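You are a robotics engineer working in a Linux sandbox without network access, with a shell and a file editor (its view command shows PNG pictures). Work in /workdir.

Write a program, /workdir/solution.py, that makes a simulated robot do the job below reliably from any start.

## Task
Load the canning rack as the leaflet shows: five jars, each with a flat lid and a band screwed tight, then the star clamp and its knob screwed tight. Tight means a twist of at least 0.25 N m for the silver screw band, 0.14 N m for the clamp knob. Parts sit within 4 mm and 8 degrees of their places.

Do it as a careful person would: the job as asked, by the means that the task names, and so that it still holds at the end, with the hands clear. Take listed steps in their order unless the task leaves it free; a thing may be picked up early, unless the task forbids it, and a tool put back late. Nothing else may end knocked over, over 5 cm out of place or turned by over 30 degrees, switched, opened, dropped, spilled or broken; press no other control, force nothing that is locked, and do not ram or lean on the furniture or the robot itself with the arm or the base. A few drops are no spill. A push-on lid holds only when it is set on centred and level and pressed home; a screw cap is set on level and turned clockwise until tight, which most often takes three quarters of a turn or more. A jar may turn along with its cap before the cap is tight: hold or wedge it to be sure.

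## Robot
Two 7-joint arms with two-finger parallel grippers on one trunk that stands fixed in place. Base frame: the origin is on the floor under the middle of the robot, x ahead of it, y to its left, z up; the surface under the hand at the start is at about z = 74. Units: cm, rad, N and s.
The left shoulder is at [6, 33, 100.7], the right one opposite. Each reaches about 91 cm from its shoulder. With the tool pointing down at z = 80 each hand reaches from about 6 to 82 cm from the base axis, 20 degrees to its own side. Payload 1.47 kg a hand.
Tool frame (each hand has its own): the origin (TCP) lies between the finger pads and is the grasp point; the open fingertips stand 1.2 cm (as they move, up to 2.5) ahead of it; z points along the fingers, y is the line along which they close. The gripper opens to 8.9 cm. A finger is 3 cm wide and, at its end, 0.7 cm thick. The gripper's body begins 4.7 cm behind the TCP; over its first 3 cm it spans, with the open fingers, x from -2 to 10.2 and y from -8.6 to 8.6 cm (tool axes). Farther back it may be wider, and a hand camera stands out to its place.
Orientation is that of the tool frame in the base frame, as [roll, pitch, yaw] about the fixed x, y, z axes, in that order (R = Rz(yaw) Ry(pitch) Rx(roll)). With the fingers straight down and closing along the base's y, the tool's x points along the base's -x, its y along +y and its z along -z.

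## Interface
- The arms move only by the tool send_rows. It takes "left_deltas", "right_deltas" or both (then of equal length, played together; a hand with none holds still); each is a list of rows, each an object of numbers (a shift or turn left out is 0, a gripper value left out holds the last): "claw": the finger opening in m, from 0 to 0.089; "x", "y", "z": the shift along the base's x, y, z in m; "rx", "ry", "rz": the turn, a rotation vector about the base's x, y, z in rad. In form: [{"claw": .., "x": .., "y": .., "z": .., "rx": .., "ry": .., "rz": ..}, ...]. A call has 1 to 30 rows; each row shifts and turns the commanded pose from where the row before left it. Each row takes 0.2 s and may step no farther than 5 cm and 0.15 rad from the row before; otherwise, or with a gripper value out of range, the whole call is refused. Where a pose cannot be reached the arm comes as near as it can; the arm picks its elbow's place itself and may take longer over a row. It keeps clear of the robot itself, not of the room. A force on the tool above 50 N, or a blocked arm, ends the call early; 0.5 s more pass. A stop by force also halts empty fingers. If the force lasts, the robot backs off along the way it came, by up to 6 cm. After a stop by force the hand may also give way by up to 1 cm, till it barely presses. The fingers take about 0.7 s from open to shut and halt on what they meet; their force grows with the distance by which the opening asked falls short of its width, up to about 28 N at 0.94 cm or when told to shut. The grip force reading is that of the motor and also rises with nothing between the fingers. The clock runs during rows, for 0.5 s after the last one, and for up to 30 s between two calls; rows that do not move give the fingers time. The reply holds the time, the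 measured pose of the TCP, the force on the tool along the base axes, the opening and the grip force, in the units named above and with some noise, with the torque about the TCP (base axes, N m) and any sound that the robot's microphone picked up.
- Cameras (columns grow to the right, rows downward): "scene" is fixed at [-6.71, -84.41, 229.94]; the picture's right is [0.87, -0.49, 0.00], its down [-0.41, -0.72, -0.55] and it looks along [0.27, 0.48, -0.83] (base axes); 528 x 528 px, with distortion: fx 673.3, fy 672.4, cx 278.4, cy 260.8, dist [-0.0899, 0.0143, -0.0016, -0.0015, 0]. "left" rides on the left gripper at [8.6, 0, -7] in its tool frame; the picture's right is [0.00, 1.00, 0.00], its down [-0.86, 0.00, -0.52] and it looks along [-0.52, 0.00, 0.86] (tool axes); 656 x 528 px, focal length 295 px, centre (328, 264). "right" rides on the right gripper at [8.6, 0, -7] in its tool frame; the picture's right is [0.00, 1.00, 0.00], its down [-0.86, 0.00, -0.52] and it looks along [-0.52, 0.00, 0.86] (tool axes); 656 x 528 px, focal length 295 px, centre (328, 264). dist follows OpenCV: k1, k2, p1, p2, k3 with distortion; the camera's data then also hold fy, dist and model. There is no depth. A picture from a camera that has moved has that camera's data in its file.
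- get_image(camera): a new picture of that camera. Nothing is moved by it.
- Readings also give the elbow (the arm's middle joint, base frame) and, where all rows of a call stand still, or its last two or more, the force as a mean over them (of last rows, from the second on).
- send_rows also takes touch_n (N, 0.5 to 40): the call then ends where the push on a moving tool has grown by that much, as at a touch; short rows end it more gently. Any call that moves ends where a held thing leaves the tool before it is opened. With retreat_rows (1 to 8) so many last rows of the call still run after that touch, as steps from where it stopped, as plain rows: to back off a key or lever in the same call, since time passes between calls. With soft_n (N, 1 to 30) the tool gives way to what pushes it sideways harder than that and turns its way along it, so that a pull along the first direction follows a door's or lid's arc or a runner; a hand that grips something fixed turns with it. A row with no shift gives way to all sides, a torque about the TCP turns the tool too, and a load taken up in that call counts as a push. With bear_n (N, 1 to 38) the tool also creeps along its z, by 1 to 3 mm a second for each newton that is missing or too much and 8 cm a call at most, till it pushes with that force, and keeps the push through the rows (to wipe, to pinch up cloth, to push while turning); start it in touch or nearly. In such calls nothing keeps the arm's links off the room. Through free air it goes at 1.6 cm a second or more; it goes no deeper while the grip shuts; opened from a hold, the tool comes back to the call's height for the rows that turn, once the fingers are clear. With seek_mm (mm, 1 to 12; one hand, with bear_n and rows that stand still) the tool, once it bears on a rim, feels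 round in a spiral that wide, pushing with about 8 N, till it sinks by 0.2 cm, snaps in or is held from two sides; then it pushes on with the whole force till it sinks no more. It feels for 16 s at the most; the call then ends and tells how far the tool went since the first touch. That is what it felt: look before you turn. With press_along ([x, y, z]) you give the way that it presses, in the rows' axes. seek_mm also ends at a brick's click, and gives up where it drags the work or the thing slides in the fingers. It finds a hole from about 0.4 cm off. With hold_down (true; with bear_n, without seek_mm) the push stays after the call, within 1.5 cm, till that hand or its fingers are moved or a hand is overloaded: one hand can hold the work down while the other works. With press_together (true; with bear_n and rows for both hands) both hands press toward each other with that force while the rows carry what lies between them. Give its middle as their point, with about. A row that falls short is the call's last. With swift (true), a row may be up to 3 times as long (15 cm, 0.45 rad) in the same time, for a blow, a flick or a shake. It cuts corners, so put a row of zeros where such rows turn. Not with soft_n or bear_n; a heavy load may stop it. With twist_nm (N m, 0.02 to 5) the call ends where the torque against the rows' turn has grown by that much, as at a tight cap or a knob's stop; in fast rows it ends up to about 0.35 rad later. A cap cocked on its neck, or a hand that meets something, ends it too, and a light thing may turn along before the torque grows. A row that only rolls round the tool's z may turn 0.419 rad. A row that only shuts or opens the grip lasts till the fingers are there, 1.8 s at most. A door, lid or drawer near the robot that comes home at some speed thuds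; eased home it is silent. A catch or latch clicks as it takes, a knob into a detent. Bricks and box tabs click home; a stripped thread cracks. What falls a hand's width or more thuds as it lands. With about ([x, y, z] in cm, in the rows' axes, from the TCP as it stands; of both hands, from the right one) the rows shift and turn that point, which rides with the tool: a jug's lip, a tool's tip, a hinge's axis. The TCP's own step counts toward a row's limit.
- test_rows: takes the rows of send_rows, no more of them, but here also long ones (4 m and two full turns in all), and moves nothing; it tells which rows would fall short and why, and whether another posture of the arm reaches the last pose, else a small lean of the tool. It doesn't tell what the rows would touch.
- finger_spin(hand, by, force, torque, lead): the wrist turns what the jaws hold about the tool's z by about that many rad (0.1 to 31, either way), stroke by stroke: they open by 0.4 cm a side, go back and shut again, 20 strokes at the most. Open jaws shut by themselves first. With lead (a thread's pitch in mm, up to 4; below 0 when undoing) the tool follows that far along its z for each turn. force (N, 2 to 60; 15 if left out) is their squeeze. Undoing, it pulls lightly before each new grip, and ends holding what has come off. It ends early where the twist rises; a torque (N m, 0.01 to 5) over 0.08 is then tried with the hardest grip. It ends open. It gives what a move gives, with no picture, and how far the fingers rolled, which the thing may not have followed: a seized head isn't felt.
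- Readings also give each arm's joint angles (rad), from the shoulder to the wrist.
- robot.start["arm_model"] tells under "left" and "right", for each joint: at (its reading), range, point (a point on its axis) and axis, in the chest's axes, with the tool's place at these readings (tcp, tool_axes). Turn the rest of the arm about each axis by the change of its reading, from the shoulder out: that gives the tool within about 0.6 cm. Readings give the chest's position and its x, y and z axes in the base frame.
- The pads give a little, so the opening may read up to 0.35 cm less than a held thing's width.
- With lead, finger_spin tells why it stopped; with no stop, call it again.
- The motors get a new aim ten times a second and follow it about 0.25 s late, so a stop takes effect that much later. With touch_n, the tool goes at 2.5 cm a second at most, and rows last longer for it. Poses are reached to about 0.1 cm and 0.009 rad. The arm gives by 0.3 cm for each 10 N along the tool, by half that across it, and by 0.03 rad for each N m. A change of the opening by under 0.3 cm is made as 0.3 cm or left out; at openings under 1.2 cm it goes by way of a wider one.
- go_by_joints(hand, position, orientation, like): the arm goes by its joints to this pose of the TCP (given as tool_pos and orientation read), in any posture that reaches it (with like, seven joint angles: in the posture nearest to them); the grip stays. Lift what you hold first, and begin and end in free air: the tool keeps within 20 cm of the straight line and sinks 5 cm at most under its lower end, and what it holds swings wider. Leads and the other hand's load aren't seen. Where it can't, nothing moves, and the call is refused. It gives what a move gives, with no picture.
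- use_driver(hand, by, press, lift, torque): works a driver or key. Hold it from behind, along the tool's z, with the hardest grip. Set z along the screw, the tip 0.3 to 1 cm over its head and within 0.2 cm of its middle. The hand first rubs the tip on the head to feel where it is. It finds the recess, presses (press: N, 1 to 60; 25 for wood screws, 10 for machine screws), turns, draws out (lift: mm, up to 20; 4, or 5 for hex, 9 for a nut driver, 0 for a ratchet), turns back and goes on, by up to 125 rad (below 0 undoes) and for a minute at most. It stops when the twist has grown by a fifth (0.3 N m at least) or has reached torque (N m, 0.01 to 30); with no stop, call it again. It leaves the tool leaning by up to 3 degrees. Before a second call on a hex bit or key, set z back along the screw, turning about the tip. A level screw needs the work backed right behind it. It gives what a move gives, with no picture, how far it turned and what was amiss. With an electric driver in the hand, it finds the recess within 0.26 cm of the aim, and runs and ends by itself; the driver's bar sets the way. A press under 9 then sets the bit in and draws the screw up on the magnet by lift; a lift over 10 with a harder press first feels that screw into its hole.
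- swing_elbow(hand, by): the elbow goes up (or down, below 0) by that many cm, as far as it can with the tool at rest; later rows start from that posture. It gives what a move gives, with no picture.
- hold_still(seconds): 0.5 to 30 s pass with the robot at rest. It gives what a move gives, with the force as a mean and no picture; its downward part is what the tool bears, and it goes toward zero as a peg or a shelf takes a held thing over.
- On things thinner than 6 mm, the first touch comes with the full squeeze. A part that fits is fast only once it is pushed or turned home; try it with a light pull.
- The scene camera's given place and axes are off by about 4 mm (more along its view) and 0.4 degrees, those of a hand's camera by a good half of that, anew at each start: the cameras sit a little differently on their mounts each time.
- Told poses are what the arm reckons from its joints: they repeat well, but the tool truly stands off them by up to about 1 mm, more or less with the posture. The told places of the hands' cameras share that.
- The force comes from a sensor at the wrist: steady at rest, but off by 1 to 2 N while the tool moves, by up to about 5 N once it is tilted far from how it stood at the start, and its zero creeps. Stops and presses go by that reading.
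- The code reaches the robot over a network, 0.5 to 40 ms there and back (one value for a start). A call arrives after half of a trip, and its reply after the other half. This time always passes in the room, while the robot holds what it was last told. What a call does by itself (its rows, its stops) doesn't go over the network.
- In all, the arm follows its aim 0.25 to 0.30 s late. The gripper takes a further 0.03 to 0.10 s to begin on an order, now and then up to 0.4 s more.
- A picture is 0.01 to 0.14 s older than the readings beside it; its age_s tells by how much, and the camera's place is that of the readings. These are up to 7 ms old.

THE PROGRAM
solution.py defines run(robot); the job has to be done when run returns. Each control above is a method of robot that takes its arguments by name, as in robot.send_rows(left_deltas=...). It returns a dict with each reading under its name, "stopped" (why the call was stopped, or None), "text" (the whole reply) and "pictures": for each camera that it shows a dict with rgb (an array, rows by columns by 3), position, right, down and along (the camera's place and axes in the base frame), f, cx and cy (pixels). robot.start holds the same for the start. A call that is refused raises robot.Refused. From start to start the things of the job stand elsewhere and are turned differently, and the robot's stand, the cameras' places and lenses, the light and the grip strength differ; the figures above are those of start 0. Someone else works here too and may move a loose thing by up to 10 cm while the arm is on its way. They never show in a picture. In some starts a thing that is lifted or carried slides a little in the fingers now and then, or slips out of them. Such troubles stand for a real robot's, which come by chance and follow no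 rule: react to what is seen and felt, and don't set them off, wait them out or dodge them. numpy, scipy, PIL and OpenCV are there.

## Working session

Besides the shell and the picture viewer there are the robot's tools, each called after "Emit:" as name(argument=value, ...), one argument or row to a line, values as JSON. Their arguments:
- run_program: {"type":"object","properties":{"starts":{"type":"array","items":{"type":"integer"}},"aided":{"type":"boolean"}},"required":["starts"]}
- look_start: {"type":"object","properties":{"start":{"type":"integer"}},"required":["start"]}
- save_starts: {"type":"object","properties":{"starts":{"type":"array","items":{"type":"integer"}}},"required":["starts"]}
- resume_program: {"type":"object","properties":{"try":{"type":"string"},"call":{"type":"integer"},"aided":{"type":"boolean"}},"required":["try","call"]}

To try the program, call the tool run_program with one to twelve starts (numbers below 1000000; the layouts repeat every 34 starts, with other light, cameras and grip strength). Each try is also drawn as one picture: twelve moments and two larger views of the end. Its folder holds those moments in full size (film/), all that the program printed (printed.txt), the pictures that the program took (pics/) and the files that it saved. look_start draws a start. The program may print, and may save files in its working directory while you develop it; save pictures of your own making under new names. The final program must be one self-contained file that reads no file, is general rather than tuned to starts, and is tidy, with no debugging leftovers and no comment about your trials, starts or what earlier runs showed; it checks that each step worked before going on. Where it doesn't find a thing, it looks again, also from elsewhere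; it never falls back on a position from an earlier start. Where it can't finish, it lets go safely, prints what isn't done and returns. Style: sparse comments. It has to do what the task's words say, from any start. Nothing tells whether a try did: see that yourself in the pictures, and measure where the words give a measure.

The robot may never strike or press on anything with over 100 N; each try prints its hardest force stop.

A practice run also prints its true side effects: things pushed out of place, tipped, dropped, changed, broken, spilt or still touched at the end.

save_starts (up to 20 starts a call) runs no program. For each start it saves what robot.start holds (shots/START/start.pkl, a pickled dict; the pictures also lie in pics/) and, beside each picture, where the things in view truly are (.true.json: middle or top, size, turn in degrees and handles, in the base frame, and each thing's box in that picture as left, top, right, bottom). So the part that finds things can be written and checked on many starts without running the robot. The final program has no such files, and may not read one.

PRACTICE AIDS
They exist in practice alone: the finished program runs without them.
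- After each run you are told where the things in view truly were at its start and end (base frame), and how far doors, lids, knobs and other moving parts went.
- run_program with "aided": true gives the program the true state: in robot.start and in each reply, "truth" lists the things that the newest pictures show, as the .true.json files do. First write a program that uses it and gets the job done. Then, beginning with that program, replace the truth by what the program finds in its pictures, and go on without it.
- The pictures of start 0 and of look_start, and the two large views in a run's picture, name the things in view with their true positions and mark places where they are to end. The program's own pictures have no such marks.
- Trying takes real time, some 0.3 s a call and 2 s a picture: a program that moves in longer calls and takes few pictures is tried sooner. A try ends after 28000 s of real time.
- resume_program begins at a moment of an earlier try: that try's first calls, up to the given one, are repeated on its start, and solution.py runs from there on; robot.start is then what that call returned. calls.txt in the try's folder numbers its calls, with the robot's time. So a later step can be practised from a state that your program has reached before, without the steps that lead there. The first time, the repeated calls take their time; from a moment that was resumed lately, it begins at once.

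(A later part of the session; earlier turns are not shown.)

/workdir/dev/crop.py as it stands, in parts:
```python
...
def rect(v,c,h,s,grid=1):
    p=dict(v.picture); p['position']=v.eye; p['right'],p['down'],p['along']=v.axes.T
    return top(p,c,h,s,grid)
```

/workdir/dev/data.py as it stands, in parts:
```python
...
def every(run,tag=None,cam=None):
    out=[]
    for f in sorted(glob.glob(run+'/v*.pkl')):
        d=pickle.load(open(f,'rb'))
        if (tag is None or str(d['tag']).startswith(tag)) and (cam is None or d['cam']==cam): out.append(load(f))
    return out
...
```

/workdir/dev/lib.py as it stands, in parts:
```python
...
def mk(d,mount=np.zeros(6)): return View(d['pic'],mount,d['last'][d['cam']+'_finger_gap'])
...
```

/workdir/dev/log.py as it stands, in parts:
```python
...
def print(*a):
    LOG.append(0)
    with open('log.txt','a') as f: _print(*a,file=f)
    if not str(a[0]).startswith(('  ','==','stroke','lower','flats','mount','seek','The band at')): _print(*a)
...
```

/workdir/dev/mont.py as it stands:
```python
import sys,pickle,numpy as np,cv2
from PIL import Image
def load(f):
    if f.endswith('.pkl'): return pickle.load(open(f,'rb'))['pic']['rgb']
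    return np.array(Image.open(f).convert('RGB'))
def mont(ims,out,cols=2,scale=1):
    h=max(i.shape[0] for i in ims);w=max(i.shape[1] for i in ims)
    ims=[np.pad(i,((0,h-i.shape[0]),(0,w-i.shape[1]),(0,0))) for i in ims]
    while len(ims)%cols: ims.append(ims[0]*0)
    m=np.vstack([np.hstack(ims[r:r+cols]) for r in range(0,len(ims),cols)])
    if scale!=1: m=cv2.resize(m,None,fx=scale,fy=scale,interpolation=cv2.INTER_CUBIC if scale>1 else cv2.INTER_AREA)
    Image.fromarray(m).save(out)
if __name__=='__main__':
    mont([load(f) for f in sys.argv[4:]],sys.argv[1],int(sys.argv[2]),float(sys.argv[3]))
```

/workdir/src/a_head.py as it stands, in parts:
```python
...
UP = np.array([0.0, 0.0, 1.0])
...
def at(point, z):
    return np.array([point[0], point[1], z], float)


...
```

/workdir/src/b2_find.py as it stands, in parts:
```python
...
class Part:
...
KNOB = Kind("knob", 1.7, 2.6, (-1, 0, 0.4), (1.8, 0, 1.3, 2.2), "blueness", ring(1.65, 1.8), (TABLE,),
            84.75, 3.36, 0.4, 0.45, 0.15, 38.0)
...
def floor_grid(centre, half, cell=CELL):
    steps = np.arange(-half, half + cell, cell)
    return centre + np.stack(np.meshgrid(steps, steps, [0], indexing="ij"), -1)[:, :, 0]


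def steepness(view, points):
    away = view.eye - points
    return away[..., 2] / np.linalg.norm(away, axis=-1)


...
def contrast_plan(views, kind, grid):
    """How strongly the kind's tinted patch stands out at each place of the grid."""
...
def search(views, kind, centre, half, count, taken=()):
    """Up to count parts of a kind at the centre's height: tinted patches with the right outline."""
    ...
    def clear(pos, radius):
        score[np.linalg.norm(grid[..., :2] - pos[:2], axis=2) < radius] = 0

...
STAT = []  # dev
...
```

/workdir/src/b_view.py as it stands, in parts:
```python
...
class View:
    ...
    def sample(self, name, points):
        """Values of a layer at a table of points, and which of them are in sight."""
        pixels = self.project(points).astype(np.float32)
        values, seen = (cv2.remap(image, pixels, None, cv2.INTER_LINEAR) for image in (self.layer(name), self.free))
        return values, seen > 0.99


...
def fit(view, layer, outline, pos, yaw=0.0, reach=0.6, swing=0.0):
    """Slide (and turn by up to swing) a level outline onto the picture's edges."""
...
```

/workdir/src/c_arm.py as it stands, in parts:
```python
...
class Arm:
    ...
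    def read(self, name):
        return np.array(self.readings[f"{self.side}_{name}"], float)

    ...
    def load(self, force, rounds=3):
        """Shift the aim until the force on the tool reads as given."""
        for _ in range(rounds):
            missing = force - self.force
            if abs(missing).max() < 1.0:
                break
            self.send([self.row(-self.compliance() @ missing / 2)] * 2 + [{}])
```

```bash
cd /workdir && show(){ awk -v a=$2 -v b=$3 '/^[0-9]+ /{n=$1} n>=a && n<=b' runs/$1/log.txt | grep -v "PIC\|measure" | sed -E "s/ j7.*J \[[^]]*\]//; s/ o \[[^]]*\]//; s/ Tz [^ ]*//" | cut -c1-130; echo; }; show 028_start135 94 97; show 028_start139 140 147; show 028_start88 70 73; show 028_start88 120 123;  show 028_start88 185 188; show 028_start100 186 189; show 028_start94 161 164
```

```text
94 l t147 n1  p [51.62, 26.92, 79.73] F [-0.6, 0.5, 0.4] g 5.76 16.1 
      held jar [-0.02  0.01  2.13] tilt 0 yaw 18.0 [51.6, 26.9, 77.6]
95 l t149 n3  p [51.66, 26.85, 80.87] F [0.0, 1.2, -1.8] g 5.76 16.2 
      held jar [ 0.03 -0.06  2.17] tilt 0 yaw 18.0 [51.7, 26.9, 78.7]
96 l t153 n20  p [54.65, -2.1, 84.69] F [-0.1, 0.6, -2.1] g 5.73 16.2 
      held jar [-0.02 -0.03  2.49] tilt 1 yaw -78.0 [54.7, -2.1, 82.2]
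97 l t159 n25 {'touch_n': 7.0} p [54.61, -2.17, 80.78] F [0.0, 1.1, -2.0] g 5.73 16.3 stopped in row 25 (left hand): the force on 
      held jar [ 0.03 -0.    2.48] tilt 0 yaw -78.0 [54.6, -2.2, 78.3]
lower jar [-0.08 -0.02  0.35] [ 0.   1.1 -2. ]

140 l t230 n1  p [53.11, 54.92, 79.73] F [0.2, 0.0, 0.2] g 5.78 15.8 
      held jar [-0.02  0.01  2.13] tilt 0 yaw -162.0 [53.1, 54.9, 77.6]
141 l t231 n3  p [53.09, 55.03, 80.93] F [0.1, 0.1, -2.0] g 5.78 16.2 
      held jar [-0.    0.03  2.13] tilt 0 yaw -162.0 [53.1, 55.0, 78.8]
142 l t235 n15  p [59.36, 14.21, 84.68] F [0.4, -0.3, -1.6] g 5.81 17.4 
      held jar [0.72 0.03 3.38] tilt 0 yaw -153.0 [60.0, 14.5, 81.3]
143 l t237 n25 {'touch_n': 7.0} p [59.36, 14.22, 84.06] F [0.2, -0.1, -1.6] g 5.81 16.3 stopped in row 7 (left hand): the force on
      held jar [0.7  0.03 3.36] tilt 0 yaw -153.0 [60.0, 14.5, 80.7]
seek 3.63
      held jar [0.53 0.03 3.31] tilt 2 yaw -153.0 [59.5, 14.3, 78.4]
145 l t250 n13 {'touch_n': 7.0} p [59.06, 14.1, 81.72] F [0.1, 0.1, -1.9] g 5.81 16.9 stopped in row 4 (left hand): the force on t
      held jar [0.61 0.08 3.31] tilt 2 yaw -153.0 [59.6, 14.3, 78.4]
lower jar [-0.38 -0.25  1.29] [ 0.1  0.1 -1.9]
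146 l t251 n1  p [59.12, 14.08, 81.69] F [-0.2, -0.3, 0.1] g 6.77 0.0 
147 l t253 n4  p [59.07, 14.02, 85.51] F [-0.1, -0.1, 0.2] g 6.77 0.1 

70 l t125 n1  p [53.34, 43.07, 79.79] F [-0.3, 0.5, -0.1] g 5.75 21.7 
      held jar [-0.03 -0.04  2.19] tilt 0 yaw 73.0 [53.3, 43.1, 77.6]
71 l t126 n3  p [53.36, 43.05, 80.97] F [0.0, 0.2, -2.3] g 5.75 21.5 
      held jar [-0.05 -0.06  2.17] tilt 0 yaw 73.0 [53.3, 43.1, 78.8]
72 l t131 n18  p [62.83, 2.89, 84.74] F [0.1, 0.3, -2.4] g 5.72 21.0 
      held jar [-0.02  0.02  2.44] tilt 0 yaw -17.0 [62.8, 2.9, 82.3]
73 l t136 n25 {'touch_n': 7.0} p [62.83, 2.92, 80.73] F [0.0, 0.4, -2.1] g 5.72 21.1 stopped in row 25 (left hand): the force on t
      held jar [-0.09  0.02  2.43] tilt 0 yaw -17.0 [62.8, 3.0, 78.3]
lower jar [0.01 0.05 0.24] [ 0.   0.4 -2.1]

120 l t214 n1  p [43.29, 56.23, 79.7] F [0.2, -0.1, -0.5] g 5.72 21.2 
      held jar [-0.    0.03  2.1 ] tilt 0 yaw 113.0 [43.3, 56.2, 77.6]
121 l t215 n3  p [43.25, 56.21, 80.85] F [0.3, 0.2, -2.6] g 5.72 21.3 
      held jar [0.03 0.03 2.05] tilt 0 yaw 113.0 [43.3, 56.2, 78.8]
122 l t219 n17  p [54.27, 14.42, 84.69] F [0.0, 0.4, -2.5] g 5.72 21.5 
      held jar [0.02 0.04 2.79] tilt 0 yaw 111.0 [54.3, 14.4, 81.9]
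123 l t224 n25 {'touch_n': 7.0} p [54.31, 14.43, 81.05] F [0.2, 0.4, -2.5] g 5.72 21.9 stopped in row 22 (left hand): the force on
      held jar [-0.02  0.01  2.75] tilt 0 yaw 111.0 [54.3, 14.4, 78.3]
lower jar [-0.01 -0.01  0.65] [ 0.2  0.4 -2.5]

185 r t314 n1  p [66.64, -24.98, 77.28] F [0.3, -0.1, -0.1] g 4.75 20.8 
      held lid [-0.03 -0.07  1.28] tilt 1 yaw -92.0 [66.6, -24.9, 76.0]
186 r t316 n4  p [66.68, -25.02, 80.17] F [0.2, -0.4, -0.1] g 4.75 20.7 
      held lid [-0.07 -0.04  1.27] tilt 1 yaw -92.0 [66.6, -25.0, 78.9]
187 r t319 n11  p [62.88, 2.85, 85.61] F [0.5, -0.3, 0.0] g 4.75 21.4 
      held lid [-0.02 -0.1   1.71] tilt 0 yaw -50.0 [62.8, 2.9, 83.9]
188 r t321 n16 {'touch_n': 2.0} p [62.84, 2.9, 84.16] F [-0.1, 0.2, 0.5] g 4.75 20.7 stopped in row 9 (right hand): the force on t
      held lid [-0.04 -0.03  1.76] tilt 0 yaw -50.0 [62.8, 2.9, 82.4]
lower lid [-0.01  0.11  1.08] [-0.1  0.2  0.5]

186 r t324 n1  p [74.49, -26.54, 77.38] F [-0.1, -0.3, 0.0] g 4.75 18.3 
      held lid [ 0.01 -0.04  1.28] tilt 0 yaw -97.0 [74.5, -26.5, 76.1]
187 r t326 n4  p [74.46, -26.51, 80.0] F [-0.6, -0.5, -0.1] g 4.75 18.8 
      held lid [-0.05 -0.01  1.2 ] tilt 1 yaw -97.0 [74.4, -26.5, 78.8]
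188 r t330 n18  p [46.79, 14.9, 85.69] F [-0.4, -0.5, 0.3] g 4.75 17.7 
      held lid [-0.    0.01  1.69] tilt 0 yaw -49.0 [46.8, 14.9, 84.0]
189 r t333 n16 {'touch_n': 2.0} p [46.82, 14.87, 84.19] F [-0.4, -0.1, 0.2] g 4.75 18.2 stopped in row 11 (right hand): the force 
      held lid [ 0.   -0.03  1.69] tilt 0 yaw -49.0 [46.8, 14.9, 82.5]
lower lid [ 0.06 -0.    1.01] [-0.4 -0.1  0.2]

161 l t302 n1  p [49.57, 68.06, 79.83] F [0.2, 0.2, -0.1] g 5.76 16.9 
      held jar [-0.01  0.07  2.23] tilt 0 yaw 99.0 [49.6, 68.0, 77.6]
162 l t303 n3  p [49.63, 68.09, 81.0] F [0.4, 0.3, -2.5] g 5.76 15.9 
      held jar [-0.02 -0.02  2.2 ] tilt 0 yaw 99.0 [49.6, 68.1, 78.8]
163 l t306 n13  p [56.97, 33.76, 85.11] F [-4.0, 11.6, 3.9] g 5.76 16.1 
      held jar [-0.07 -0.04  2.91] tilt 3 yaw 56.0 [56.9, 33.8, 82.2]
164 l t308 n2  p [57.19, 32.89, 85.0] F [-2.6, 9.2, 5.3] g 5.76 16.9 
      held jar [-0.1 -0.   2.8] tilt 3 yaw 56.0 [57.1, 32.9, 82.2]
```

```bash
cd /workdir && cat > dev/sup.py <<'E'
import sys,re,numpy as np,collections
S=collections.defaultdict(list)
for R in sys.argv[1:]:
    L=open(R+'/log.txt').read().split('\n')
    for i,l in enumerate(L):
        m=re.match(r'(\d+) PIC \w+ (hover|inspect|confirm|rack)( \w+)?',l)
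        if m:
            best=None;j=i+1
            while L[j].startswith('  measure'):
                k=re.search(r'\] \[(.*?)\] yaw \S+ sup (\S+) scale (\S+)',L[j]); j+=1
                c=(float(k.group(2)),round(float(np.linalg.norm([float(x) for x in k.group(1).split()])),2),R.split('start')[-1]+':'+m.group(1)+('!' if L[j].startswith('Trouble') else ''))
                if best is None or c[0]>best[0]: best=c
            if best: S[m.group(2)+(m.group(3) or '')].append(best)
for k,v in sorted(S.items()):
    v.sort(); print(k,len(v),'median',v[len(v)//2][0],'low',' '.join('%.2f/%.2f/%s'%x for x in v[:7]),'| far',' '.join('%.2f/%.2f/%s'%x for x in sorted(v,key=lambda x:-x[1])[:3]))
E
python dev/sup.py $(ls -d runs/028* | grep -v start94); grep -h "tight:" runs/028*/log.txt | awk '{print $2,$(NF-2)}' | sort | uniq -c | tr '\n' ';'; echo; grep -h "^lower" runs/028*/log.txt | sed -E 's/[][]/ /g' | awk '{k=$2; d=sqrt($3*$3+$4*$4); if(!(k in lo)||$5<lo[k])lo[k]=$5; if(!(k in hi)||$5>hi[k])hi[k]=$5; n[k]++} END{for(k in n)print k,n[k],lo[k],hi[k]}'; grep -c "^seek" runs/028*/log.txt | tr '\n' ' '
```

```text
confirm band 55 median 1.0 low 0.93/0.11/100:337 0.96/0.50/68:499 1.00/0.02/139:637 1.00/0.05/86:334 1.00/0.07/119:523 1.00/0.07/135:340 1.00/0.07/91:454 | far 1.00/0.80/92:516 1.00/0.58/92:288 0.96/0.50/68:499
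confirm jar 55 median 0.79 low 0.54/0.09/139:92 0.54/0.26/91:112 0.58/0.29/135:61 0.60/0.24/135:133 0.60/0.27/135:101 0.60/0.31/68:76 0.61/0.37/91:128 | far 0.67/0.39/68:92 0.61/0.37/91:128 0.69/0.37/139:131
confirm lid 117 median 0.75 low 0.46/0.20/139:203 0.49/0.70/92:223 0.50/0.17/139:201 0.51/0.03/111:414 0.51/0.05/111:222 0.51/0.07/111:159 0.51/0.10/119:244 | far 0.49/0.70/92:223 0.56/0.65/92:457 0.54/0.53/68:226
confirm star 11 median 0.9 low 0.83/0.07/91:582 0.88/0.05/139:653 0.89/0.05/88:526 0.89/0.13/135:523 0.90/0.03/68:516 0.90/0.15/92:538 0.90/0.16/96:519 | far 0.90/0.16/96:519 0.90/0.15/92:538 0.89/0.13/135:523
hover band 61 median 1.0 low 0.00/0.00/86:401! 0.99/0.05/68:451 1.00/0.00/139:294 1.00/0.00/88:449 1.00/0.01/139:347 1.00/0.01/139:512 1.00/0.01/68:237 | far 1.00/0.10/86:343 1.00/0.09/135:240 1.00/0.09/135:295
hover jar 58 median 0.58 low 0.00/0.00/135:68! 0.21/0.53/139:99! 0.44/0.27/88:68 0.46/0.23/139:83 0.47/0.26/111:70 0.47/0.27/119:116 0.47/0.33/100:69 | far 0.21/0.53/139:99! 0.47/0.33/100:69 0.54/0.33/92:103
hover knob 13 median 0.68 low 0.39/0.40/139:660! 0.46/0.20/139:671 0.62/0.27/92:547 0.65/0.17/91:589 0.67/0.12/88:533 0.68/0.06/68:556 0.68/0.07/86:554 | far 0.39/0.40/139:660! 0.62/0.27/92:547 0.46/0.20/139:671
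hover lid 62 median 0.9 low 0.57/0.08/86:215 0.71/0.03/91:211 0.71/0.05/86:183 0.76/0.04/100:184 0.78/0.01/139:259 0.79/0.07/100:152 0.82/0.00/91:181 | far 0.99/0.16/92:135 0.90/0.10/92:214 0.94/0.10/119:154
hover star 11 median 0.73 low 0.69/0.03/135:514 0.69/0.06/68:507 0.70/0.02/111:538 0.71/0.04/139:644 0.71/0.10/96:509 0.73/0.15/92:525 0.74/0.05/91:573 | far 0.73/0.15/92:525 0.71/0.10/96:509 0.77/0.08/86:538
inspect band 62 median 1.0 low 0.00/0.00/86:412! 1.00/0.01/139:399 1.00/0.02/139:510 1.00/0.03/139:567 1.00/0.04/139:464 1.00/0.05/86:341 1.00/0.05/86:399 | far 1.00/0.58/119:252 1.00/0.58/119:477 1.00/0.53/119:310
inspect jar 63 median 1.0 low 0.00/0.00/135:77 0.00/0.00/135:79 0.00/0.00/135:81! 0.21/0.47/139:109 0.25/0.72/139:111! 0.97/0.07/139:120 0.97/0.14/92:66 | far 0.25/0.72/139:111! 1.00/0.51/119:135 0.97/0.50/119:64
inspect knob 15 median 0.96 low 0.68/0.14/139:656 0.71/0.12/139:667 0.93/0.18/100:537 0.96/0.02/139:669 0.96/0.19/88:531 0.96/0.23/91:587 0.96/0.30/96:526 | far 0.96/0.40/119:545 0.97/0.38/111:552 0.96/0.30/96:526
inspect lid 62 median 0.99 low 0.94/0.23/96:147 0.96/0.20/88:149 0.96/0.24/111:211 0.96/0.35/96:163 0.96/0.50/119:152 0.96/0.51/119:233 0.97/0.01/139:241 | far 0.99/0.58/119:185 0.99/0.52/139:169 0.96/0.51/119:233
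inspect star 11 median 0.99 low 0.95/0.19/68:505 0.97/0.07/135:512 0.99/0.09/139:642 0.99/0.15/88:515 0.99/0.19/92:523 0.99/0.36/91:571 0.99/0.48/111:536 | far 0.99/0.48/111:536 1.00/0.40/119:529 0.99/0.36/91:571
rack 210 median 0.68 low 0.53/0.02/119:472 0.53/0.04/100:515 0.53/0.05/100:534 0.53/0.06/86:418 0.54/0.15/88:385 0.54/0.18/68:444 0.55/0.01/88:528 | far 0.98/0.46/111:63 0.95/0.42/119:59 0.95/0.32/68:60
      5 band 0.32;      8 band 0.33;      8 band 0.34;      4 band 0.35;      6 band 0.36;      9 band 0.37;      3 band 0.38;      4 band 0.39;      5 band 0.40;      1 band 0.41;      2 band 0.43;      2 knob 0.20;      6 knob 0.21;      1 knob 0.22;      2 knob 0.23;
star 11 -0.04 0.53
jar 65 -0.04 3.67
lid 61 -0.02 1.17
knob 12 -0.23 -0.02
band 60 -0.33 0.15
runs/028_start100/log.txt:2 runs/028_start111/log.txt:1 runs/028_start119/log.txt:4 runs/028_start135/log.txt:1 runs/028_start139/log.txt:3 runs/028_start68/log.txt:3 runs/028_start86/log.txt:3 runs/028_start88/log.txt:4 runs/028_start91/log.txt:1 runs/028_start92/log.txt:5 runs/028_start94/log.txt:4 runs/028_start96/log.txt:1 
```

```bash
cd /workdir && cat > dev/lidchk.py <<'E'
import sys,re,numpy as np,pickle
for R in sys.argv[1:]:
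    L=open(R+'/log.txt').read().split('\n'); out=[]
    for i,l in enumerate(L):
        m=re.match(r'(\d+) PIC \w+ confirm lid',l)
        if m:
            k=re.search(r'lid \[(.*?)\] \[(.*?)\] yaw \S+ sup (\S+) scale (\S+)',L[i+1]); p=np.array(k.group(1).split(),float)
            T=pickle.load(open(R+'/v%04d.pkl'%int(m.group(1)),'rb'))['truth']
            if not T: continue
            near=lambda n:min((t for t in T if n in t['name']),key=lambda t:np.linalg.norm(np.subtract(t['centre'],p)))
            lid,jar=near('lid'),near('jar')
            e=np.linalg.norm(p[:2]-lid['centre'][:2]); o=np.linalg.norm(np.subtract(lid['centre'],jar['centre'])[:2])
            if e>0.2 or o>0.15 or lid['tilt']>0: out.append('%s: err %.2f off %.2f z %.1f tilt %d sup %s'%(m.group(1),e,o,lid['centre'][2],lid['tilt'],k.group(3)))
    print(R[-8:],' | '.join(out))
E
python dev/lidchk.py runs/028*
```

```text
start100 
start111 
start119 196: err 0.31 off 0.10 z 81.8 tilt 0 sup 0.79 | 228: err 0.25 off 0.00 z 81.8 tilt 0 sup 0.64
start135 
start139 199: err 8.71 off 8.74 z 81.8 tilt 0 sup 0.68 | 201: err 8.72 off 8.74 z 81.8 tilt 0 sup 0.50 | 203: err 8.69 off 8.74 z 81.8 tilt 0 sup 0.46
_start68 226: err 0.11 off 0.41 z 82.0 tilt 6 sup 0.54 | 446: err 0.14 off 0.40 z 82.0 tilt 6 sup 0.54
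_start86 
_start88 
_start91 
_start92 144: err 0.07 off 0.45 z 82.0 tilt 6 sup 0.81 | 207: err 0.21 off 0.00 z 81.8 tilt 0 sup 0.58 | 223: err 0.09 off 0.76 z 82.0 tilt 10 sup 0.49 | 228: err 0.12 off 0.45 z 82.0 tilt 6 sup 0.89 | 457: err 0.11 off 0.71 z 82.0 tilt 9 sup 0.56
_start94 
_start96 
```

```bash
cd /workdir && show(){ awk -v a=$2 -v b=$3 '/^[0-9]+ /{n=$1} n>=a && n<=b' runs/$1/log.txt | grep -v "PIC" | sed -E "s/ j7.*//; s/ Tz [^ ]*//" | cut -c1-150; echo; }; show 028_start68 222 226; show 028_start92 140 144; show 028_start92 219 223; python - <<'E'
import pickle
for r,n in(('68',226),('92',144),('92',223)):
    T=pickle.load(open('/workdir/runs/028_start%s/v%04d.pkl'%(r,n),'rb'))['truth']
    print([(t['name'].split()[-1],t['centre'][:2]) for t in T if 'jar' in t['name'] or t['tilt']>2])
E
```

```text
222 r t387 n16 {'touch_n': 2.0} p [46.3, 3.79, 84.24] o [-3.138, 0.0, 0.738] F [-0.3, 0.4, 0.7] g 4.8 18.7
      held lid [-0.07 -0.07  1.24] tilt 1 yaw -46.0 [46.2, 3.8, 83.0]
lower lid [ 0.   -0.01  1.13] [-0.3  0.4  0.7]
223 r t388 n1  p [46.31, 3.78, 84.24] o [-3.138, 0.0, 0.736] F [-0.1, 0.0, 0.1] g 5.79 0.0
224 r t389 n3  p [46.3, 3.73, 85.79] o [3.136, -0.002, 0.738] F [-0.1, 0.0, -0.1] g 5.79 0.1
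225 r t391 n5  p [41.93, -0.22, 90.52] o [-3.138, 0.002, 0.737] F [-0.1, 0.1, 0.0] g 5.79 0.1
  measure lid [45.81  3.9  81.6 ] [-0.5   0.18] yaw -0.021 sup 0.54 scale 0.038
== band 1

140 l t248 n17 {'touch_n': 2.0} p [71.38, 21.64, 84.3] o [3.14, -0.199, -0.173] F [0.0, -0.1, 0.2] g 4.8 16.8
      held lid [-0.25  0.13  1.48] tilt 1 yaw -62.0 [71.4, 21.5, 82.8]
lower lid [ 0.04 -0.01  0.94] [ 0.  -0.1  0.2]
141 l t249 n1  p [71.38, 21.65, 84.29] o [3.14, -0.197, -0.173] F [0.3, 0.2, 0.0] g 5.8 0.0
142 l t250 n3  p [71.38, 21.66, 85.97] o [3.14, -0.199, -0.173] F [0.1, 0.3, -0.2] g 5.8 0.1
143 l t252 n5  p [64.4, 22.76, 90.47] o [-3.138, -0.203, -0.175] F [0.2, 0.3, -0.1] g 5.8 0.0
  measure lid [70.96 21.26 81.6 ] [-0.39 -0.28] yaw 0.269 sup 0.81 scale 0.012
== lid 1

219 r t371 n17 {'touch_n': 2.0} p [59.44, 13.73, 84.23] o [3.14, -0.103, 0.719] F [0.1, -0.5, 0.2] g 4.76 16.4
      held lid [-0.05 -0.02  1.33] tilt 1 yaw -56.0 [59.5, 13.8, 82.9]
lower lid [0.08 0.   1.  ] [ 0.1 -0.5  0.2]
220 r t372 n1  p [59.43, 13.74, 84.23] o [3.14, -0.103, 0.719] F [-0.2, 0.0, 0.1] g 5.76 0.1
221 r t373 n3  p [59.39, 13.79, 85.83] o [3.14, -0.103, 0.719] F [0.2, 0.2, 0.1] g 5.76 0.1
222 r t375 n5  p [54.35, 9.25, 90.46] o [3.14, -0.103, 0.719] F [0.1, 0.3, 0.3] g 5.76 0.1
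  measure lid [59.2  13.09 81.6 ] [-0.2  -0.67] yaw 0.269 sup 0.49 scale 0.035
== band 0

[('jar', [54.5, 0.7]), ('jar', [59.8, 7.9]), ('jar', [46.1, 3.8]), ('lid', [45.7, 3.9]), ('jar', [54.9, 15.1]), ('jar', [46.3, 12.5])]
[('jar', [59.5, 13.7]), ('jar', [64.5, 27.0]), ('jar', [68.3, 13.2]), ('jar', [71.4, 21.4]), ('lid', [71.0, 21.2]), ('jar', [57.2, 22.2])]
[('jar', [59.5, 13.7]), ('jar', [64.5, 27.0]), ('jar', [68.3, 13.2]), ('lid', [59.2, 13.0]), ('jar', [71.4, 21.4]), ('lid', [71.0, 21.2]), ('jar', [57.2, 22.2])]
```

```bash
cd /workdir && for r in 100 111 135 68 139 88; do echo "-- $r"; awk '/^== star/{f=1} /^== knob/{f=0} f' runs/028_start$r/log.txt | grep "held\|measure star\|^lower\|^seek" | sed -E 's/ +/ /g' | cut -c1-100; python - <<E
import pickle,glob
T=pickle.load(open(sorted(glob.glob('/workdir/runs/028_start$r/v*.pkl'))[-1],'rb'))['truth']
print([(t['name'].split()[-1],t['yaw']) for t in T if 'rack' in t['name'] or 'star' in t['name']])
E
done
```

```text
-- 100
 measure star [69.93 43.87 76.2 ] [-0.14 0.1 ] yaw -0.373 sup 1.00 scale 0.006
 measure star [69.31 43.76 74. ] [-0.11 0.12] yaw -0.373 sup 1.00 scale 0.081
 measure star [69.95 43.9 76.2 ] [0.02 0.02] yaw -0.372 sup 0.82 scale 0.017
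 held clamp [ 0.44 -0.25 2.17] tilt 0 yaw -39.0 [70.3, 44.2, 77.0]
 held clamp [ 0.4 -0.31 2.16] tilt 0 yaw -39.0 [70.3, 44.2, 80.0]
 held clamp [ 0.38 -0.32 2.21] tilt 0 yaw -88.0 [53.1, 10.2, 87.6]
 held clamp [ 0.4 -0.34 2.29] tilt 8 yaw -87.0 [53.2, 10.2, 84.2]
seek 1.27
526 l t901 n3 {'bear_n': 5, 'seek_mm': 3, 'press_along': [0, 0, -1]} p [52.61, 10.33, 85.21] o [3.12
 held clamp [ 0.37 -0.36 2.2 ] tilt 0 yaw -87.0 [53.1, 10.3, 83.0]
 held clamp [ 0.35 -0.32 2.15] tilt 0 yaw -87.0 [53.1, 10.3, 83.2]
 held clamp [ 0.37 -0.32 2.24] tilt 0 yaw -87.0 [53.1, 10.3, 83.0]
lower star [0. 0.09 0.02] [-0.4 0.9 0. ]
 measure star [52.64 10.2 82.25] [ 0.02 -0.01] yaw 0.047 sup 0.98 scale -0.012
[('rack', -92.0), ('clamp', -87.0)]
-- 111
 measure star [72.94 54.37 76.2 ] [-0.36 0.32] yaw -0.105 sup 0.99 scale 0.005
 measure star [72.43 54.24 74. ] [-0.37 0.36] yaw -0.106 sup 0.98 scale 0.074
 measure star [72.96 54.38 76.2 ] [0.02 0.01] yaw -0.106 sup 0.70 scale 0.004
 held clamp [-0. -0.21 2.38] tilt 0 yaw -24.0 [73.0, 54.6, 77.0]
 held clamp [ 0.05 -0.2 2.36] tilt 0 yaw -24.0 [73.0, 54.6, 79.9]
 held clamp [ 0.07 -0.26 2.33] tilt 0 yaw -85.0 [64.5, 17.7, 87.7]
 held clamp [ 0.08 -0.26 2.37] tilt 2 yaw -80.0 [64.6, 17.7, 83.5]
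lower star [ 0.05 -0.04 0.43] [ 1.5 -1.8 -2.6]
 measure star [64.28 17.64 82.25] [ 0.05 -0.06] yaw 0.176 sup 0.94 scale -0.016
[('rack', -85.0), ('clamp', -80.0)]
-- 135
 measure star [69.11 39.53 76.2 ] [-0.06 0.04] yaw 0.333 sup 0.97 scale 0.005
 measure star [68.48 39.46 74. ] [-0.01 0.05] yaw 0.332 sup 0.93 scale 0.075
 measure star [69.12 39.5 76.2 ] [ 0.01 -0.03] yaw 0.333 sup 0.69 scale 0.016
 held clamp [ 0.41 -0.14 2.23] tilt 0 yaw -71.0 [69.5, 39.7, 77.0]
 held clamp [ 0.38 -0.15 2.27] tilt 0 yaw -71.0 [69.5, 39.7, 80.0]
 held clamp [ 0.4 -0.11 2.28] tilt 0 yaw -113.0 [55.9, 5.1, 87.5]
 held clamp [ 0.41 -0.15 2.24] tilt 3 yaw -110.0 [56.0, 5.1, 83.3]
lower star [ 0.05 -0.04 0.26] [ 1.1 -0.5 -2.1]
 measure star [55.65 5.2 82.25] [ 0.11 -0.07] yaw -0.351 sup 0.89 scale -0.026
[('rack', 173.0), ('clamp', -110.0)]
-- 68
 measure star [70.48 37.06 76.2 ] [-0.19 -0.01] yaw 0.475 sup 0.95 scale 0.002
 measure star [69.84 37. 74. ] [-0.15 -0.01] yaw 0.474 sup 0.89 scale 0.068
 measure star [70.54 37.09 76.2 ] [0.05 0.04] yaw 0.477 sup 0.69 scale -0.003
 held clamp [ 0.2 -0.21 2.21] tilt 0 yaw -63.0 [70.8, 37.3, 77.0]
 held clamp [ 0.21 -0.15 2.24] tilt 1 yaw -63.0 [70.8, 37.2, 79.9]
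 held clamp [ 0.18 -0.18 2.19] tilt 0 yaw -91.0 [52.7, 8.1, 87.6]
 held clamp [ 0.19 -0.12 2.19] tilt 1 yaw -91.0 [52.7, 8.0, 83.6]
lower star [ 0.01 -0.04 0.53] [ 1.5 -1.2 -2.5]
 measure star [52.37 8.03 82.25] [ 0.02 -0.02] yaw -0.050 sup 0.90 scale -0.035
[('rack', -91.0), ('clamp', -93.0)]
-- 139
 measure star [76.27 43.17 76.2 ] [0.09 0. ] yaw -0.226 sup 0.99 scale 0.005
 measure star [75.78 43.07 74. ] [0.14 0.02] yaw -0.226 sup 0.96 scale 0.072
 measure star [76.25 43.2 76.2 ] [-0.02 0.03] yaw -0.226 sup 0.71 scale 0.009
 held clamp [ 0.21 -0.36 2.16] tilt 0 yaw -31.0 [76.5, 43.6, 77.0]
 held clamp [ 0.24 -0.31 2.12] tilt 0 yaw -31.0 [76.6, 43.5, 80.0]
 held clamp [ 0.28 -0.32 2.19] tilt 1 yaw -90.0 [65.9, 10.0, 87.6]
 held clamp [ 0.23 -0.28 2.19] tilt 0 yaw -90.0 [65.9, 10.0, 83.0]
lower star [ 0.05 0.03 -0.03] [-0.2 -0.7 0.5]
 measure star [65.46 10.04 82.25] [0.04 0.03] yaw 0.004 sup 0.88 scale -0.023
[('rack', -90.0), ('clamp', -90.0)]
-- 88
 measure star [71.63 38.7 76.2 ] [-0.08 -0.13] yaw 0.081 sup 0.99 scale 0.003
 measure star [70.99 38.62 74. ] [-0.03 -0.14] yaw 0.081 sup 0.95 scale 0.071
 measure star [71.63 38.74 76.2 ] [0. 0.04] yaw 0.082 sup 0.76 scale 0.022
 held clamp [0.49 0.03 2.16] tilt 0 yaw -85.0 [72.1, 38.7, 77.0]
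 held clamp [ 0.48 -0.04 2.18] tilt 0 yaw -85.0 [72.1, 38.8, 80.0]
 held clamp [0.47 0.03 2.19] tilt 0 yaw -90.0 [60.9, 9.9, 87.6]
 held clamp [ 0.44 -0.02 2.2 ] tilt 0 yaw -90.0 [60.9, 10.0, 83.0]
lower star [ 0. 0.01 -0.01] [ 0.3 0.4 -0.6]
 measure star [60.53 9.97 82.25] [ 0.05 -0.01] yaw -0.000 sup 0.89 scale -0.033
[('rack', -90.0), ('clamp', -90.0)]
```

```bash
cd /workdir && grep "holes\|measure rack" runs/028_start100/log.txt | sed -E 's/ +/ /g' | cut -c1-90 | tail -8; awk '/^== star/{f=1} /^== knob/{f=0} f' runs/028_start100/log.txt | grep -v "held\|measure\|PIC" | sed -E "s/ j7.*//; s/ Tz [^ ]*//" | cut -c1-150
```

```text
 measure rack [52.64 10.23 74. ] [ 0. -0.] yaw -0.035 sup 0.68 scale -0.036
 measure rack [52.59 10.28 74. ] [-0.05 0.05] yaw -0.035 sup 0.60 scale -0.037
 measure rack [52.63 10.27 74. ] [ 0.04 -0.01] yaw -0.035 sup 0.61 scale -0.056
 measure rack [52.62 10.27 74. ] [-0.01 0. ] yaw -0.035 sup 0.67 scale -0.038
 measure rack [52.63 10.26 74. ] [ 0.01 -0.01] yaw -0.035 sup 0.60 scale -0.025
 measure rack [52.61 10.26 74. ] [-0.02 0. ] yaw -0.035 sup 0.65 scale -0.035
 measure rack [52.62 10.22 74. ] [ 0.01 -0.04] yaw -0.035 sup 0.53 scale -0.022
 measure rack [52.58 10.25 74. ] [-0.04 0.03] yaw -0.035 sup 0.53 scale -0.024
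== star 5
514 l t874 n6  p [50.6, 11.28, 94.02] o [3.14, 0.0, -0.456] F [-0.2, 0.5, -0.1] g 6.48 0.1
516 l t875 n1  p [50.6, 11.27, 94.02] o [3.14, 0.0, -0.456] F [-0.6, 0.6, 0.0] g 4.68 0.1
517 l t878 n12  p [67.44, 43.29, 89.96] o [-3.141, 0.004, 0.169] F [-0.5, 0.5, -0.5] g 4.68 0.0
519 l t880 n5  p [69.86, 43.89, 81.27] o [3.138, -0.002, 0.168] F [0.0, 0.3, 0.3] g 4.68 0.0
521 l t882 n5 {'touch_n': 4.0} p [69.93, 43.87, 79.21] o [-3.136, 0.0, 0.168] F [0.0, 0.6, -0.2] g 4.68 0.2
522 l t883 n1  p [69.91, 43.87, 79.17] o [-3.136, 0.0, 0.159] F [-0.1, 0.6, -0.4] g 3.36 15.8
523 l t885 n5  p [69.95, 43.84, 82.16] o [3.138, -0.002, 0.159] F [-0.3, 0.4, -1.6] g 3.36 16.4
524 l t889 n15  p [52.6, 10.22, 89.81] o [-3.136, 0.002, -0.754] F [-0.6, 0.5, -1.4] g 3.31 15.6
525 l t893 n26 {'touch_n': 4.0} p [52.69, 10.23, 86.49] o [3.138, 0.003, -0.754] F [0.0, 0.7, -1.0] g 3.29 15.4
seek 1.27
527 l t902 n3  p [52.65, 10.35, 85.35] o [3.129, 0.0, -0.801] F [-0.4, 0.7, -1.2] g 3.29 14.8
528 l t904 n5 {'touch_n': 4.0} p [52.62, 10.35, 85.24] o [3.137, -0.002, -0.801] F [-0.4, 0.9, 0.0] g 3.29 15.4
lower star [0.   0.09 0.02] [-0.4  0.9  0. ]
529 l t904 n1  p [52.6, 10.34, 85.24] o [-3.138, -0.003, -0.801] F [-0.2, 0.4, -0.2] g 4.32 0.1
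530 l t905 n2  p [52.65, 10.37, 86.57] o [3.138, -0.004, -0.8] F [-0.6, 0.6, -0.2] g 4.32 0.1
531 l t907 n5  p [50.33, 12.58, 93.99] o [-3.136, 0.007, -0.801] F [-0.5, 0.6, 0.0] g 4.32 0.0
```

```bash
cd /workdir && grep -n "  loose\|Not in" runs/028_start68/log.txt | sed -E "s/\('(band|lid|jar)[^)]*\),? ?//g" | cut -c1-200; grep -h "  loose" runs/028*/log.txt | grep -c knob;  grep -h "  loose" runs/028*/log.txt | grep -vc knob; grep "PIC.*survey" runs/028_start68/log.txt | tr '\n' ' ' | sed 's/ PIC//g; s/ survey//g'; cat dev/data.py dev/crop.py dev/lib.py | head -70
```

```text
18:  loose [('star', 70.6, 37.1, 76.2), ]
34:  loose [('star', 70.7, 37.1, 76.2), ]
35:Not in sight: knob
870:  loose []
889:  loose [('knob', 31.4, 19.6, 74.0)]
18
5
6 left 8 left 10 left 12 left 15 right 17 right 20 left 23 left 25 left 28 right 30 right 32 right 518 left 520 left 523 left 525 left 528 right 530 right 533 left 536 left 539 left 542 right 545 right 548 right import pickle,glob,cv2,numpy as np,sys
sys.path.insert(0,'/workdir/dev')
from mont import mont
def load(f):
    d=pickle.load(open(f,'rb'))
    if d['pic']['rgb'].ndim<3: d['pic']['rgb']=cv2.imdecode(d['pic']['rgb'],1)
    d['file']=f
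    return d
def every(run,tag=None,cam=None):
    out=[]
    for f in sorted(glob.glob(run+'/v*.pkl')):
        d=pickle.load(open(f,'rb'))
        if (tag is None or str(d['tag']).startswith(tag)) and (cam is None or d['cam']==cam): out.append(load(f))
    return out
if __name__=='__main__':
    run=sys.argv[1]; ims=[load('%s/v%04d.pkl'%(run,int(n)))['pic']['rgb'] for n in sys.argv[4:]]
    mont(ims,'dev/v.png',int(sys.argv[2]),float(sys.argv[3]))
from lib import *
def mounts(run):
    import re
    M={}
    for l in open(run+'/log.txt'):
        if l.startswith('mount'): M[l.split()[1]]=np.array([float(x) for x in re.search(r'\[(.*)\]',l).group(1).split()])
    return M
def rect(v,c,h,s,grid=1):
    p=dict(v.picture); p['position']=v.eye; p['right'],p['down'],p['along']=v.axes.T
    return top(p,c,h,s,grid)
import sys,builtins; sys.path.insert(0,'/workdir/dev')
from data import *; from geo import top,side,plane
def print(*a):
    if not (a and isinstance(a[0],str) and a[0].startswith('  ')): builtins.print(*a)
for f in ('a_head','b_view','b2_find','c_arm'): exec(open('/workdir/src/%s.py'%f).read())
np.set_printoptions(precision=3,suppress=True,linewidth=200)
def mk(d,mount=np.zeros(6)): return View(d['pic'],mount,d['last'][d['cam']+'_finger_gap'])
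def tr(d,n): return [t for t in d['truth'] if n in t['name']]
def near(d,n,p=None):
    p=d['pic']['position'] if p is None else p
    return min(tr(d,n),key=lambda t:apart(t['centre'],p))
NAMES={'rack':'rack','jar':'jar','lid':'lid','band':'band','star':'clamp','knob':'knob'}
```

```bash
cd /workdir && cat > dev/kn.py <<'E'
from crop import *
import re
for run in sys.argv[1:]:
    D=every(run,'survey')
    txt=open(run+'/log.txt').read()
    m=re.findall(r"'knob', ([-\d.]+), ([-\d.]+)",txt)
    if not m: print(run,'none'); continue
    k=np.array([*map(float,m[-1]),74.])
    V=[mk(d) for d in D[:6]]
    STAT.clear(); f=search(V,KNOB,k,2,1)
    s=[]
    for v in V:
        if v.sample('shade',k+KNOB.outline[None,:,:3])[1].mean()>0.5:
            r=fit(v,KNOB.layer,KNOB.outline,k,0,0.9); s.append('%.2f@%.2f'%(r.support,steepness(v,k)))
    g=floor_grid(k+1.8*UP,4); print(run[-8:],k[:2],'score %.2f'%contrast_plan(V,KNOB,g)[12:21,12:21].max(),len(f),s)
E
python dev/kn.py runs/028* ; python dev/data.py runs/028_start68 2 1.0 12 523 539 542
```

```text
start100 [71.  27.5] score 0.97 1 ['0.96@0.85', '1.00@0.96']
start111 [78.5 36.1] score 0.98 1 ['0.97@0.90', '1.00@0.87']
start119 [53.5 31.1] score 0.94 1 ['0.75@0.86', '0.79@0.89']
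start135 [77.8 16.3] score 1.02 1 ['0.76@0.73', '1.00@0.97']
start139 [79.9 14.3] score 1.01 1 ['0.75@0.71', '1.00@0.96', '0.62@0.69']
_start68 [31.4 19.6] score 0.18 0 ['0.49@0.75', '0.32@0.95']
_start86 [71.3 15. ] score 0.90 1 ['0.74@0.73', '1.00@1.00', '0.64@0.70']
_start88 [60.8 27.1] score 0.85 1 ['0.60@0.79', '0.74@0.84', '0.75@0.95', '0.83@0.87']
_start91 [46.5 27.4] score 0.71 1 ['0.76@0.84', '0.75@0.86', '0.92@0.94']
_start92 [71.1 36.9] score 0.92 1 ['1.00@0.93', '0.92@0.88']
_start94 [76.9 20.2] score 0.92 1 ['0.82@0.77', '0.99@0.97']
_start96 [65.7 38.4] score 0.87 1 ['1.00@0.95', '0.75@0.87']
```

View /workdir/dev/v.png

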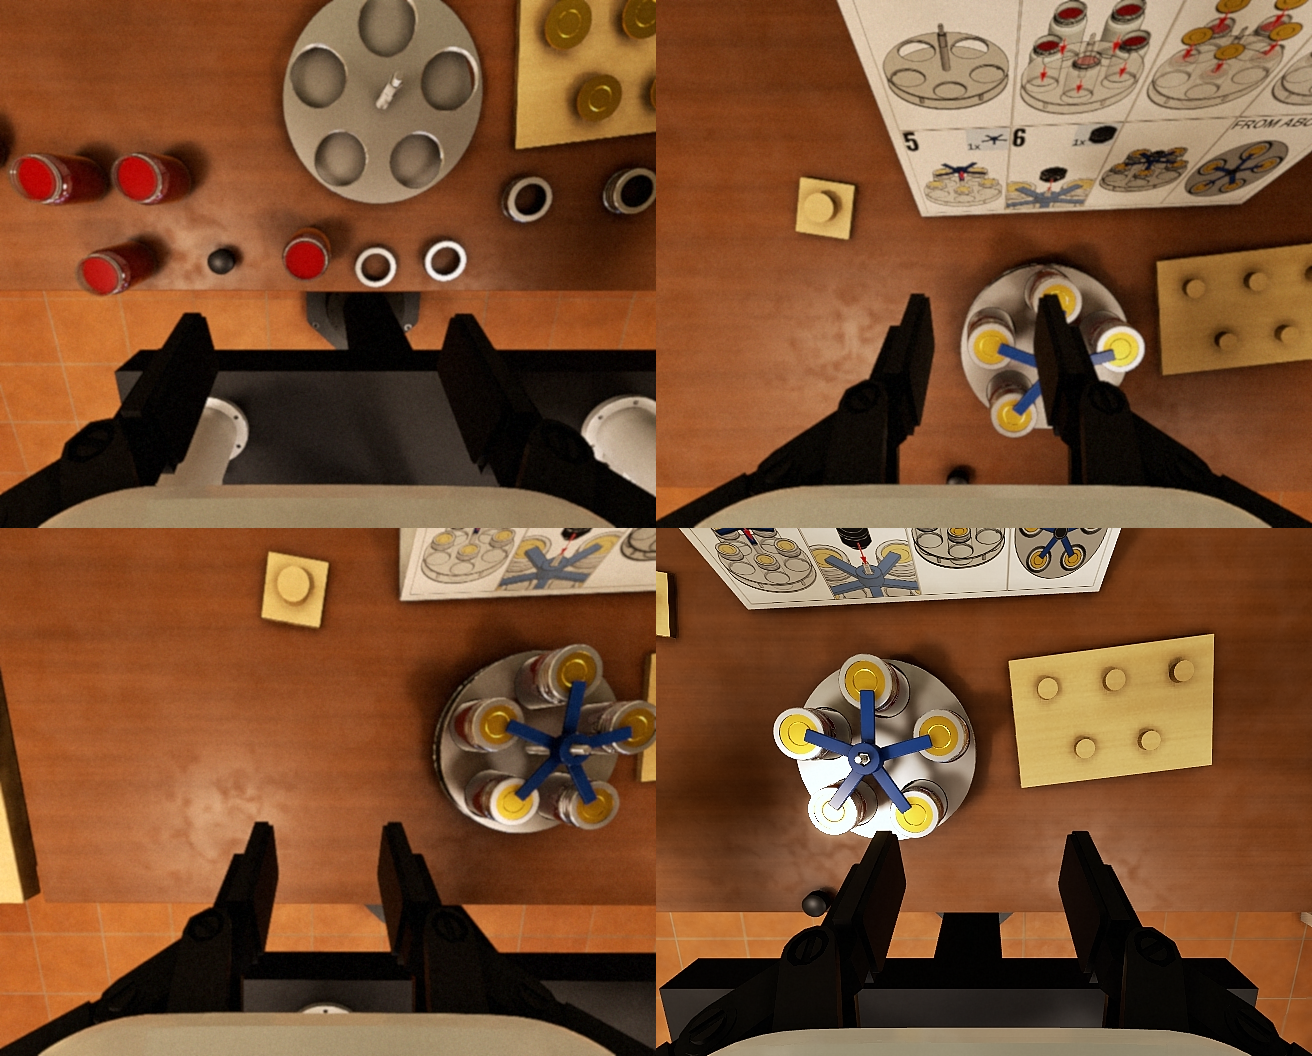

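```bash
cd /workdir && cat > dev/kn2.py <<'E'
from crop import *
D=every('runs/028_start68','survey'); V=[mk(d) for d in D[:12]]
g=floor_grid(np.array([34,24,75.8]),4); c=contrast_plan(V,KNOB,g); k=at(g[np.unravel_index(c.argmax(),c.shape)],74); print(k,c.max())
STAT.clear(); f=search(V,KNOB,k,2,1); print(f and f[0].pos,STAT)
ims=[]
for v in V:
    if v.sample('shade',k+KNOB.outline[None,:,:3])[1].mean()>0.5:
        r=fit(v,KNOB.layer,KNOB.outline,k,0,0.9); print('%.2f@%.2f g %.2f'%(r.support,steepness(v,k),r.growth),r.pos)
        im=rect(v,k+1.8*UP,4,40,0); ims.append(im)
mont(ims,'dev/v.png',4,1.0)
E
python dev/kn2.py; sed -n 1,30p dev/geo.py; grep -n "^==\|lower jar" runs/028_start68/log.txt | head -12
```

```text
[34.5  27.75 74.  ] 0.8092037826407045
[34.322 27.975 74.   ] [('knob', array([34.6, 28.3]), np.float64(0.72), np.float64(0.69), np.float64(0.0)), ('knob', array([34.6, 28.3]), np.float64(0.72), np.float64(0.78), np.float64(0.03)), ('knob', array([34.6, 28.3]), np.float64(0.72), np.float64(0.79), np.float64(0.08)), ('knob', array([35.6, 27. ]), np.float64(0.59), np.float64(0.88), np.float64(0.02))]
0.69@0.84 g 0.11 [33.924 28.67  74.   ]
0.78@0.92 g -0.01 [34.126 27.97  74.   ]
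0.68@0.68 g -0.02 [33.801 28.604 74.   ]
0.79@0.89 g 0.02 [34.099 28.333 74.   ]
0.68@0.72 g -0.01 [34.63 27.45 74.  ]
import pickle,numpy as np,cv2,sys
from PIL import Image
sys.path.insert(0,'dev')
from mont import mont
def L(f): return pickle.load(open(f,'rb'))['pic']
def proj(p,P):
    P=np.asarray(P,float)-p['position']
    c=P@p['along'];a=P@p['right']/c;b=P@p['down']/c
    if 'dist' in p:
        k1,k2,p1,p2,k3=p['dist'];r=a*a+b*b;g=1+k1*r+k2*r*r
        a,b=a*g+2*p1*a*b+p2*(r+2*a*a),b*g+p1*(r+2*b*b)+2*p2*a*b
    return np.stack([a*p['f']+p['cx'],b*p.get('fy',p['f'])+p['cy']],-1)
def plane(p,o,u,v,hw,hh,s,grid=1):
    a=(np.arange(int(2*hw*s))+.5)/s-hw; b=hh-(np.arange(int(2*hh*s))+.5)/s
    P=np.array(o,float)+a[None,:,None]*np.array(u,float)+b[:,None,None]*np.array(v,float)
    q=proj(p,P).astype('f4')
    im=cv2.remap(p['rgb'],q[...,0],q[...,1],cv2.INTER_CUBIC)
    if grid:
        ov=im.copy()
        for k in np.arange(-30,30,grid):
            c=(0,255,0) if k else (255,255,0)
            cv2.line(ov,(int((k+hw)*s),0),(int((k+hw)*s),9999),c,1); cv2.line(ov,(0,int((hh-k)*s)),(9999,int((hh-k)*s)),c,1)
        im=cv2.addWeighted(im,.7,ov,.3,0)
    return im
def top(p,o,h,s,grid=1): return plane(p,o,[0,-1,0],[1,0,0],h,h,s,grid)
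def side(p,o,hw,hh,s,grid=1): return plane(p,o,[0,-1,0],[0,0,1],hw,hh,s,grid)
80:== jar 0
100:lower jar [-0.04 -0.03  0.01] [ 0.1  0.2 -1.8]
106:== jar 4
126:lower jar [ 0.08 -0.07  0.01] [ 0.1  0.  -1.9]
132:== jar 1
152:lower jar [ 0.1  -0.06  0.  ] [-0.1  0.  -1.8]
158:== jar 3
178:lower jar [-0.02  0.   -0.01] [ 0.   0.  -1.9]
184:== jar 2
204:lower jar [-0.03 -0.08  0.01] [ 0.  -0.1 -1.7]
211:== lid 1
240:== lid 0
```

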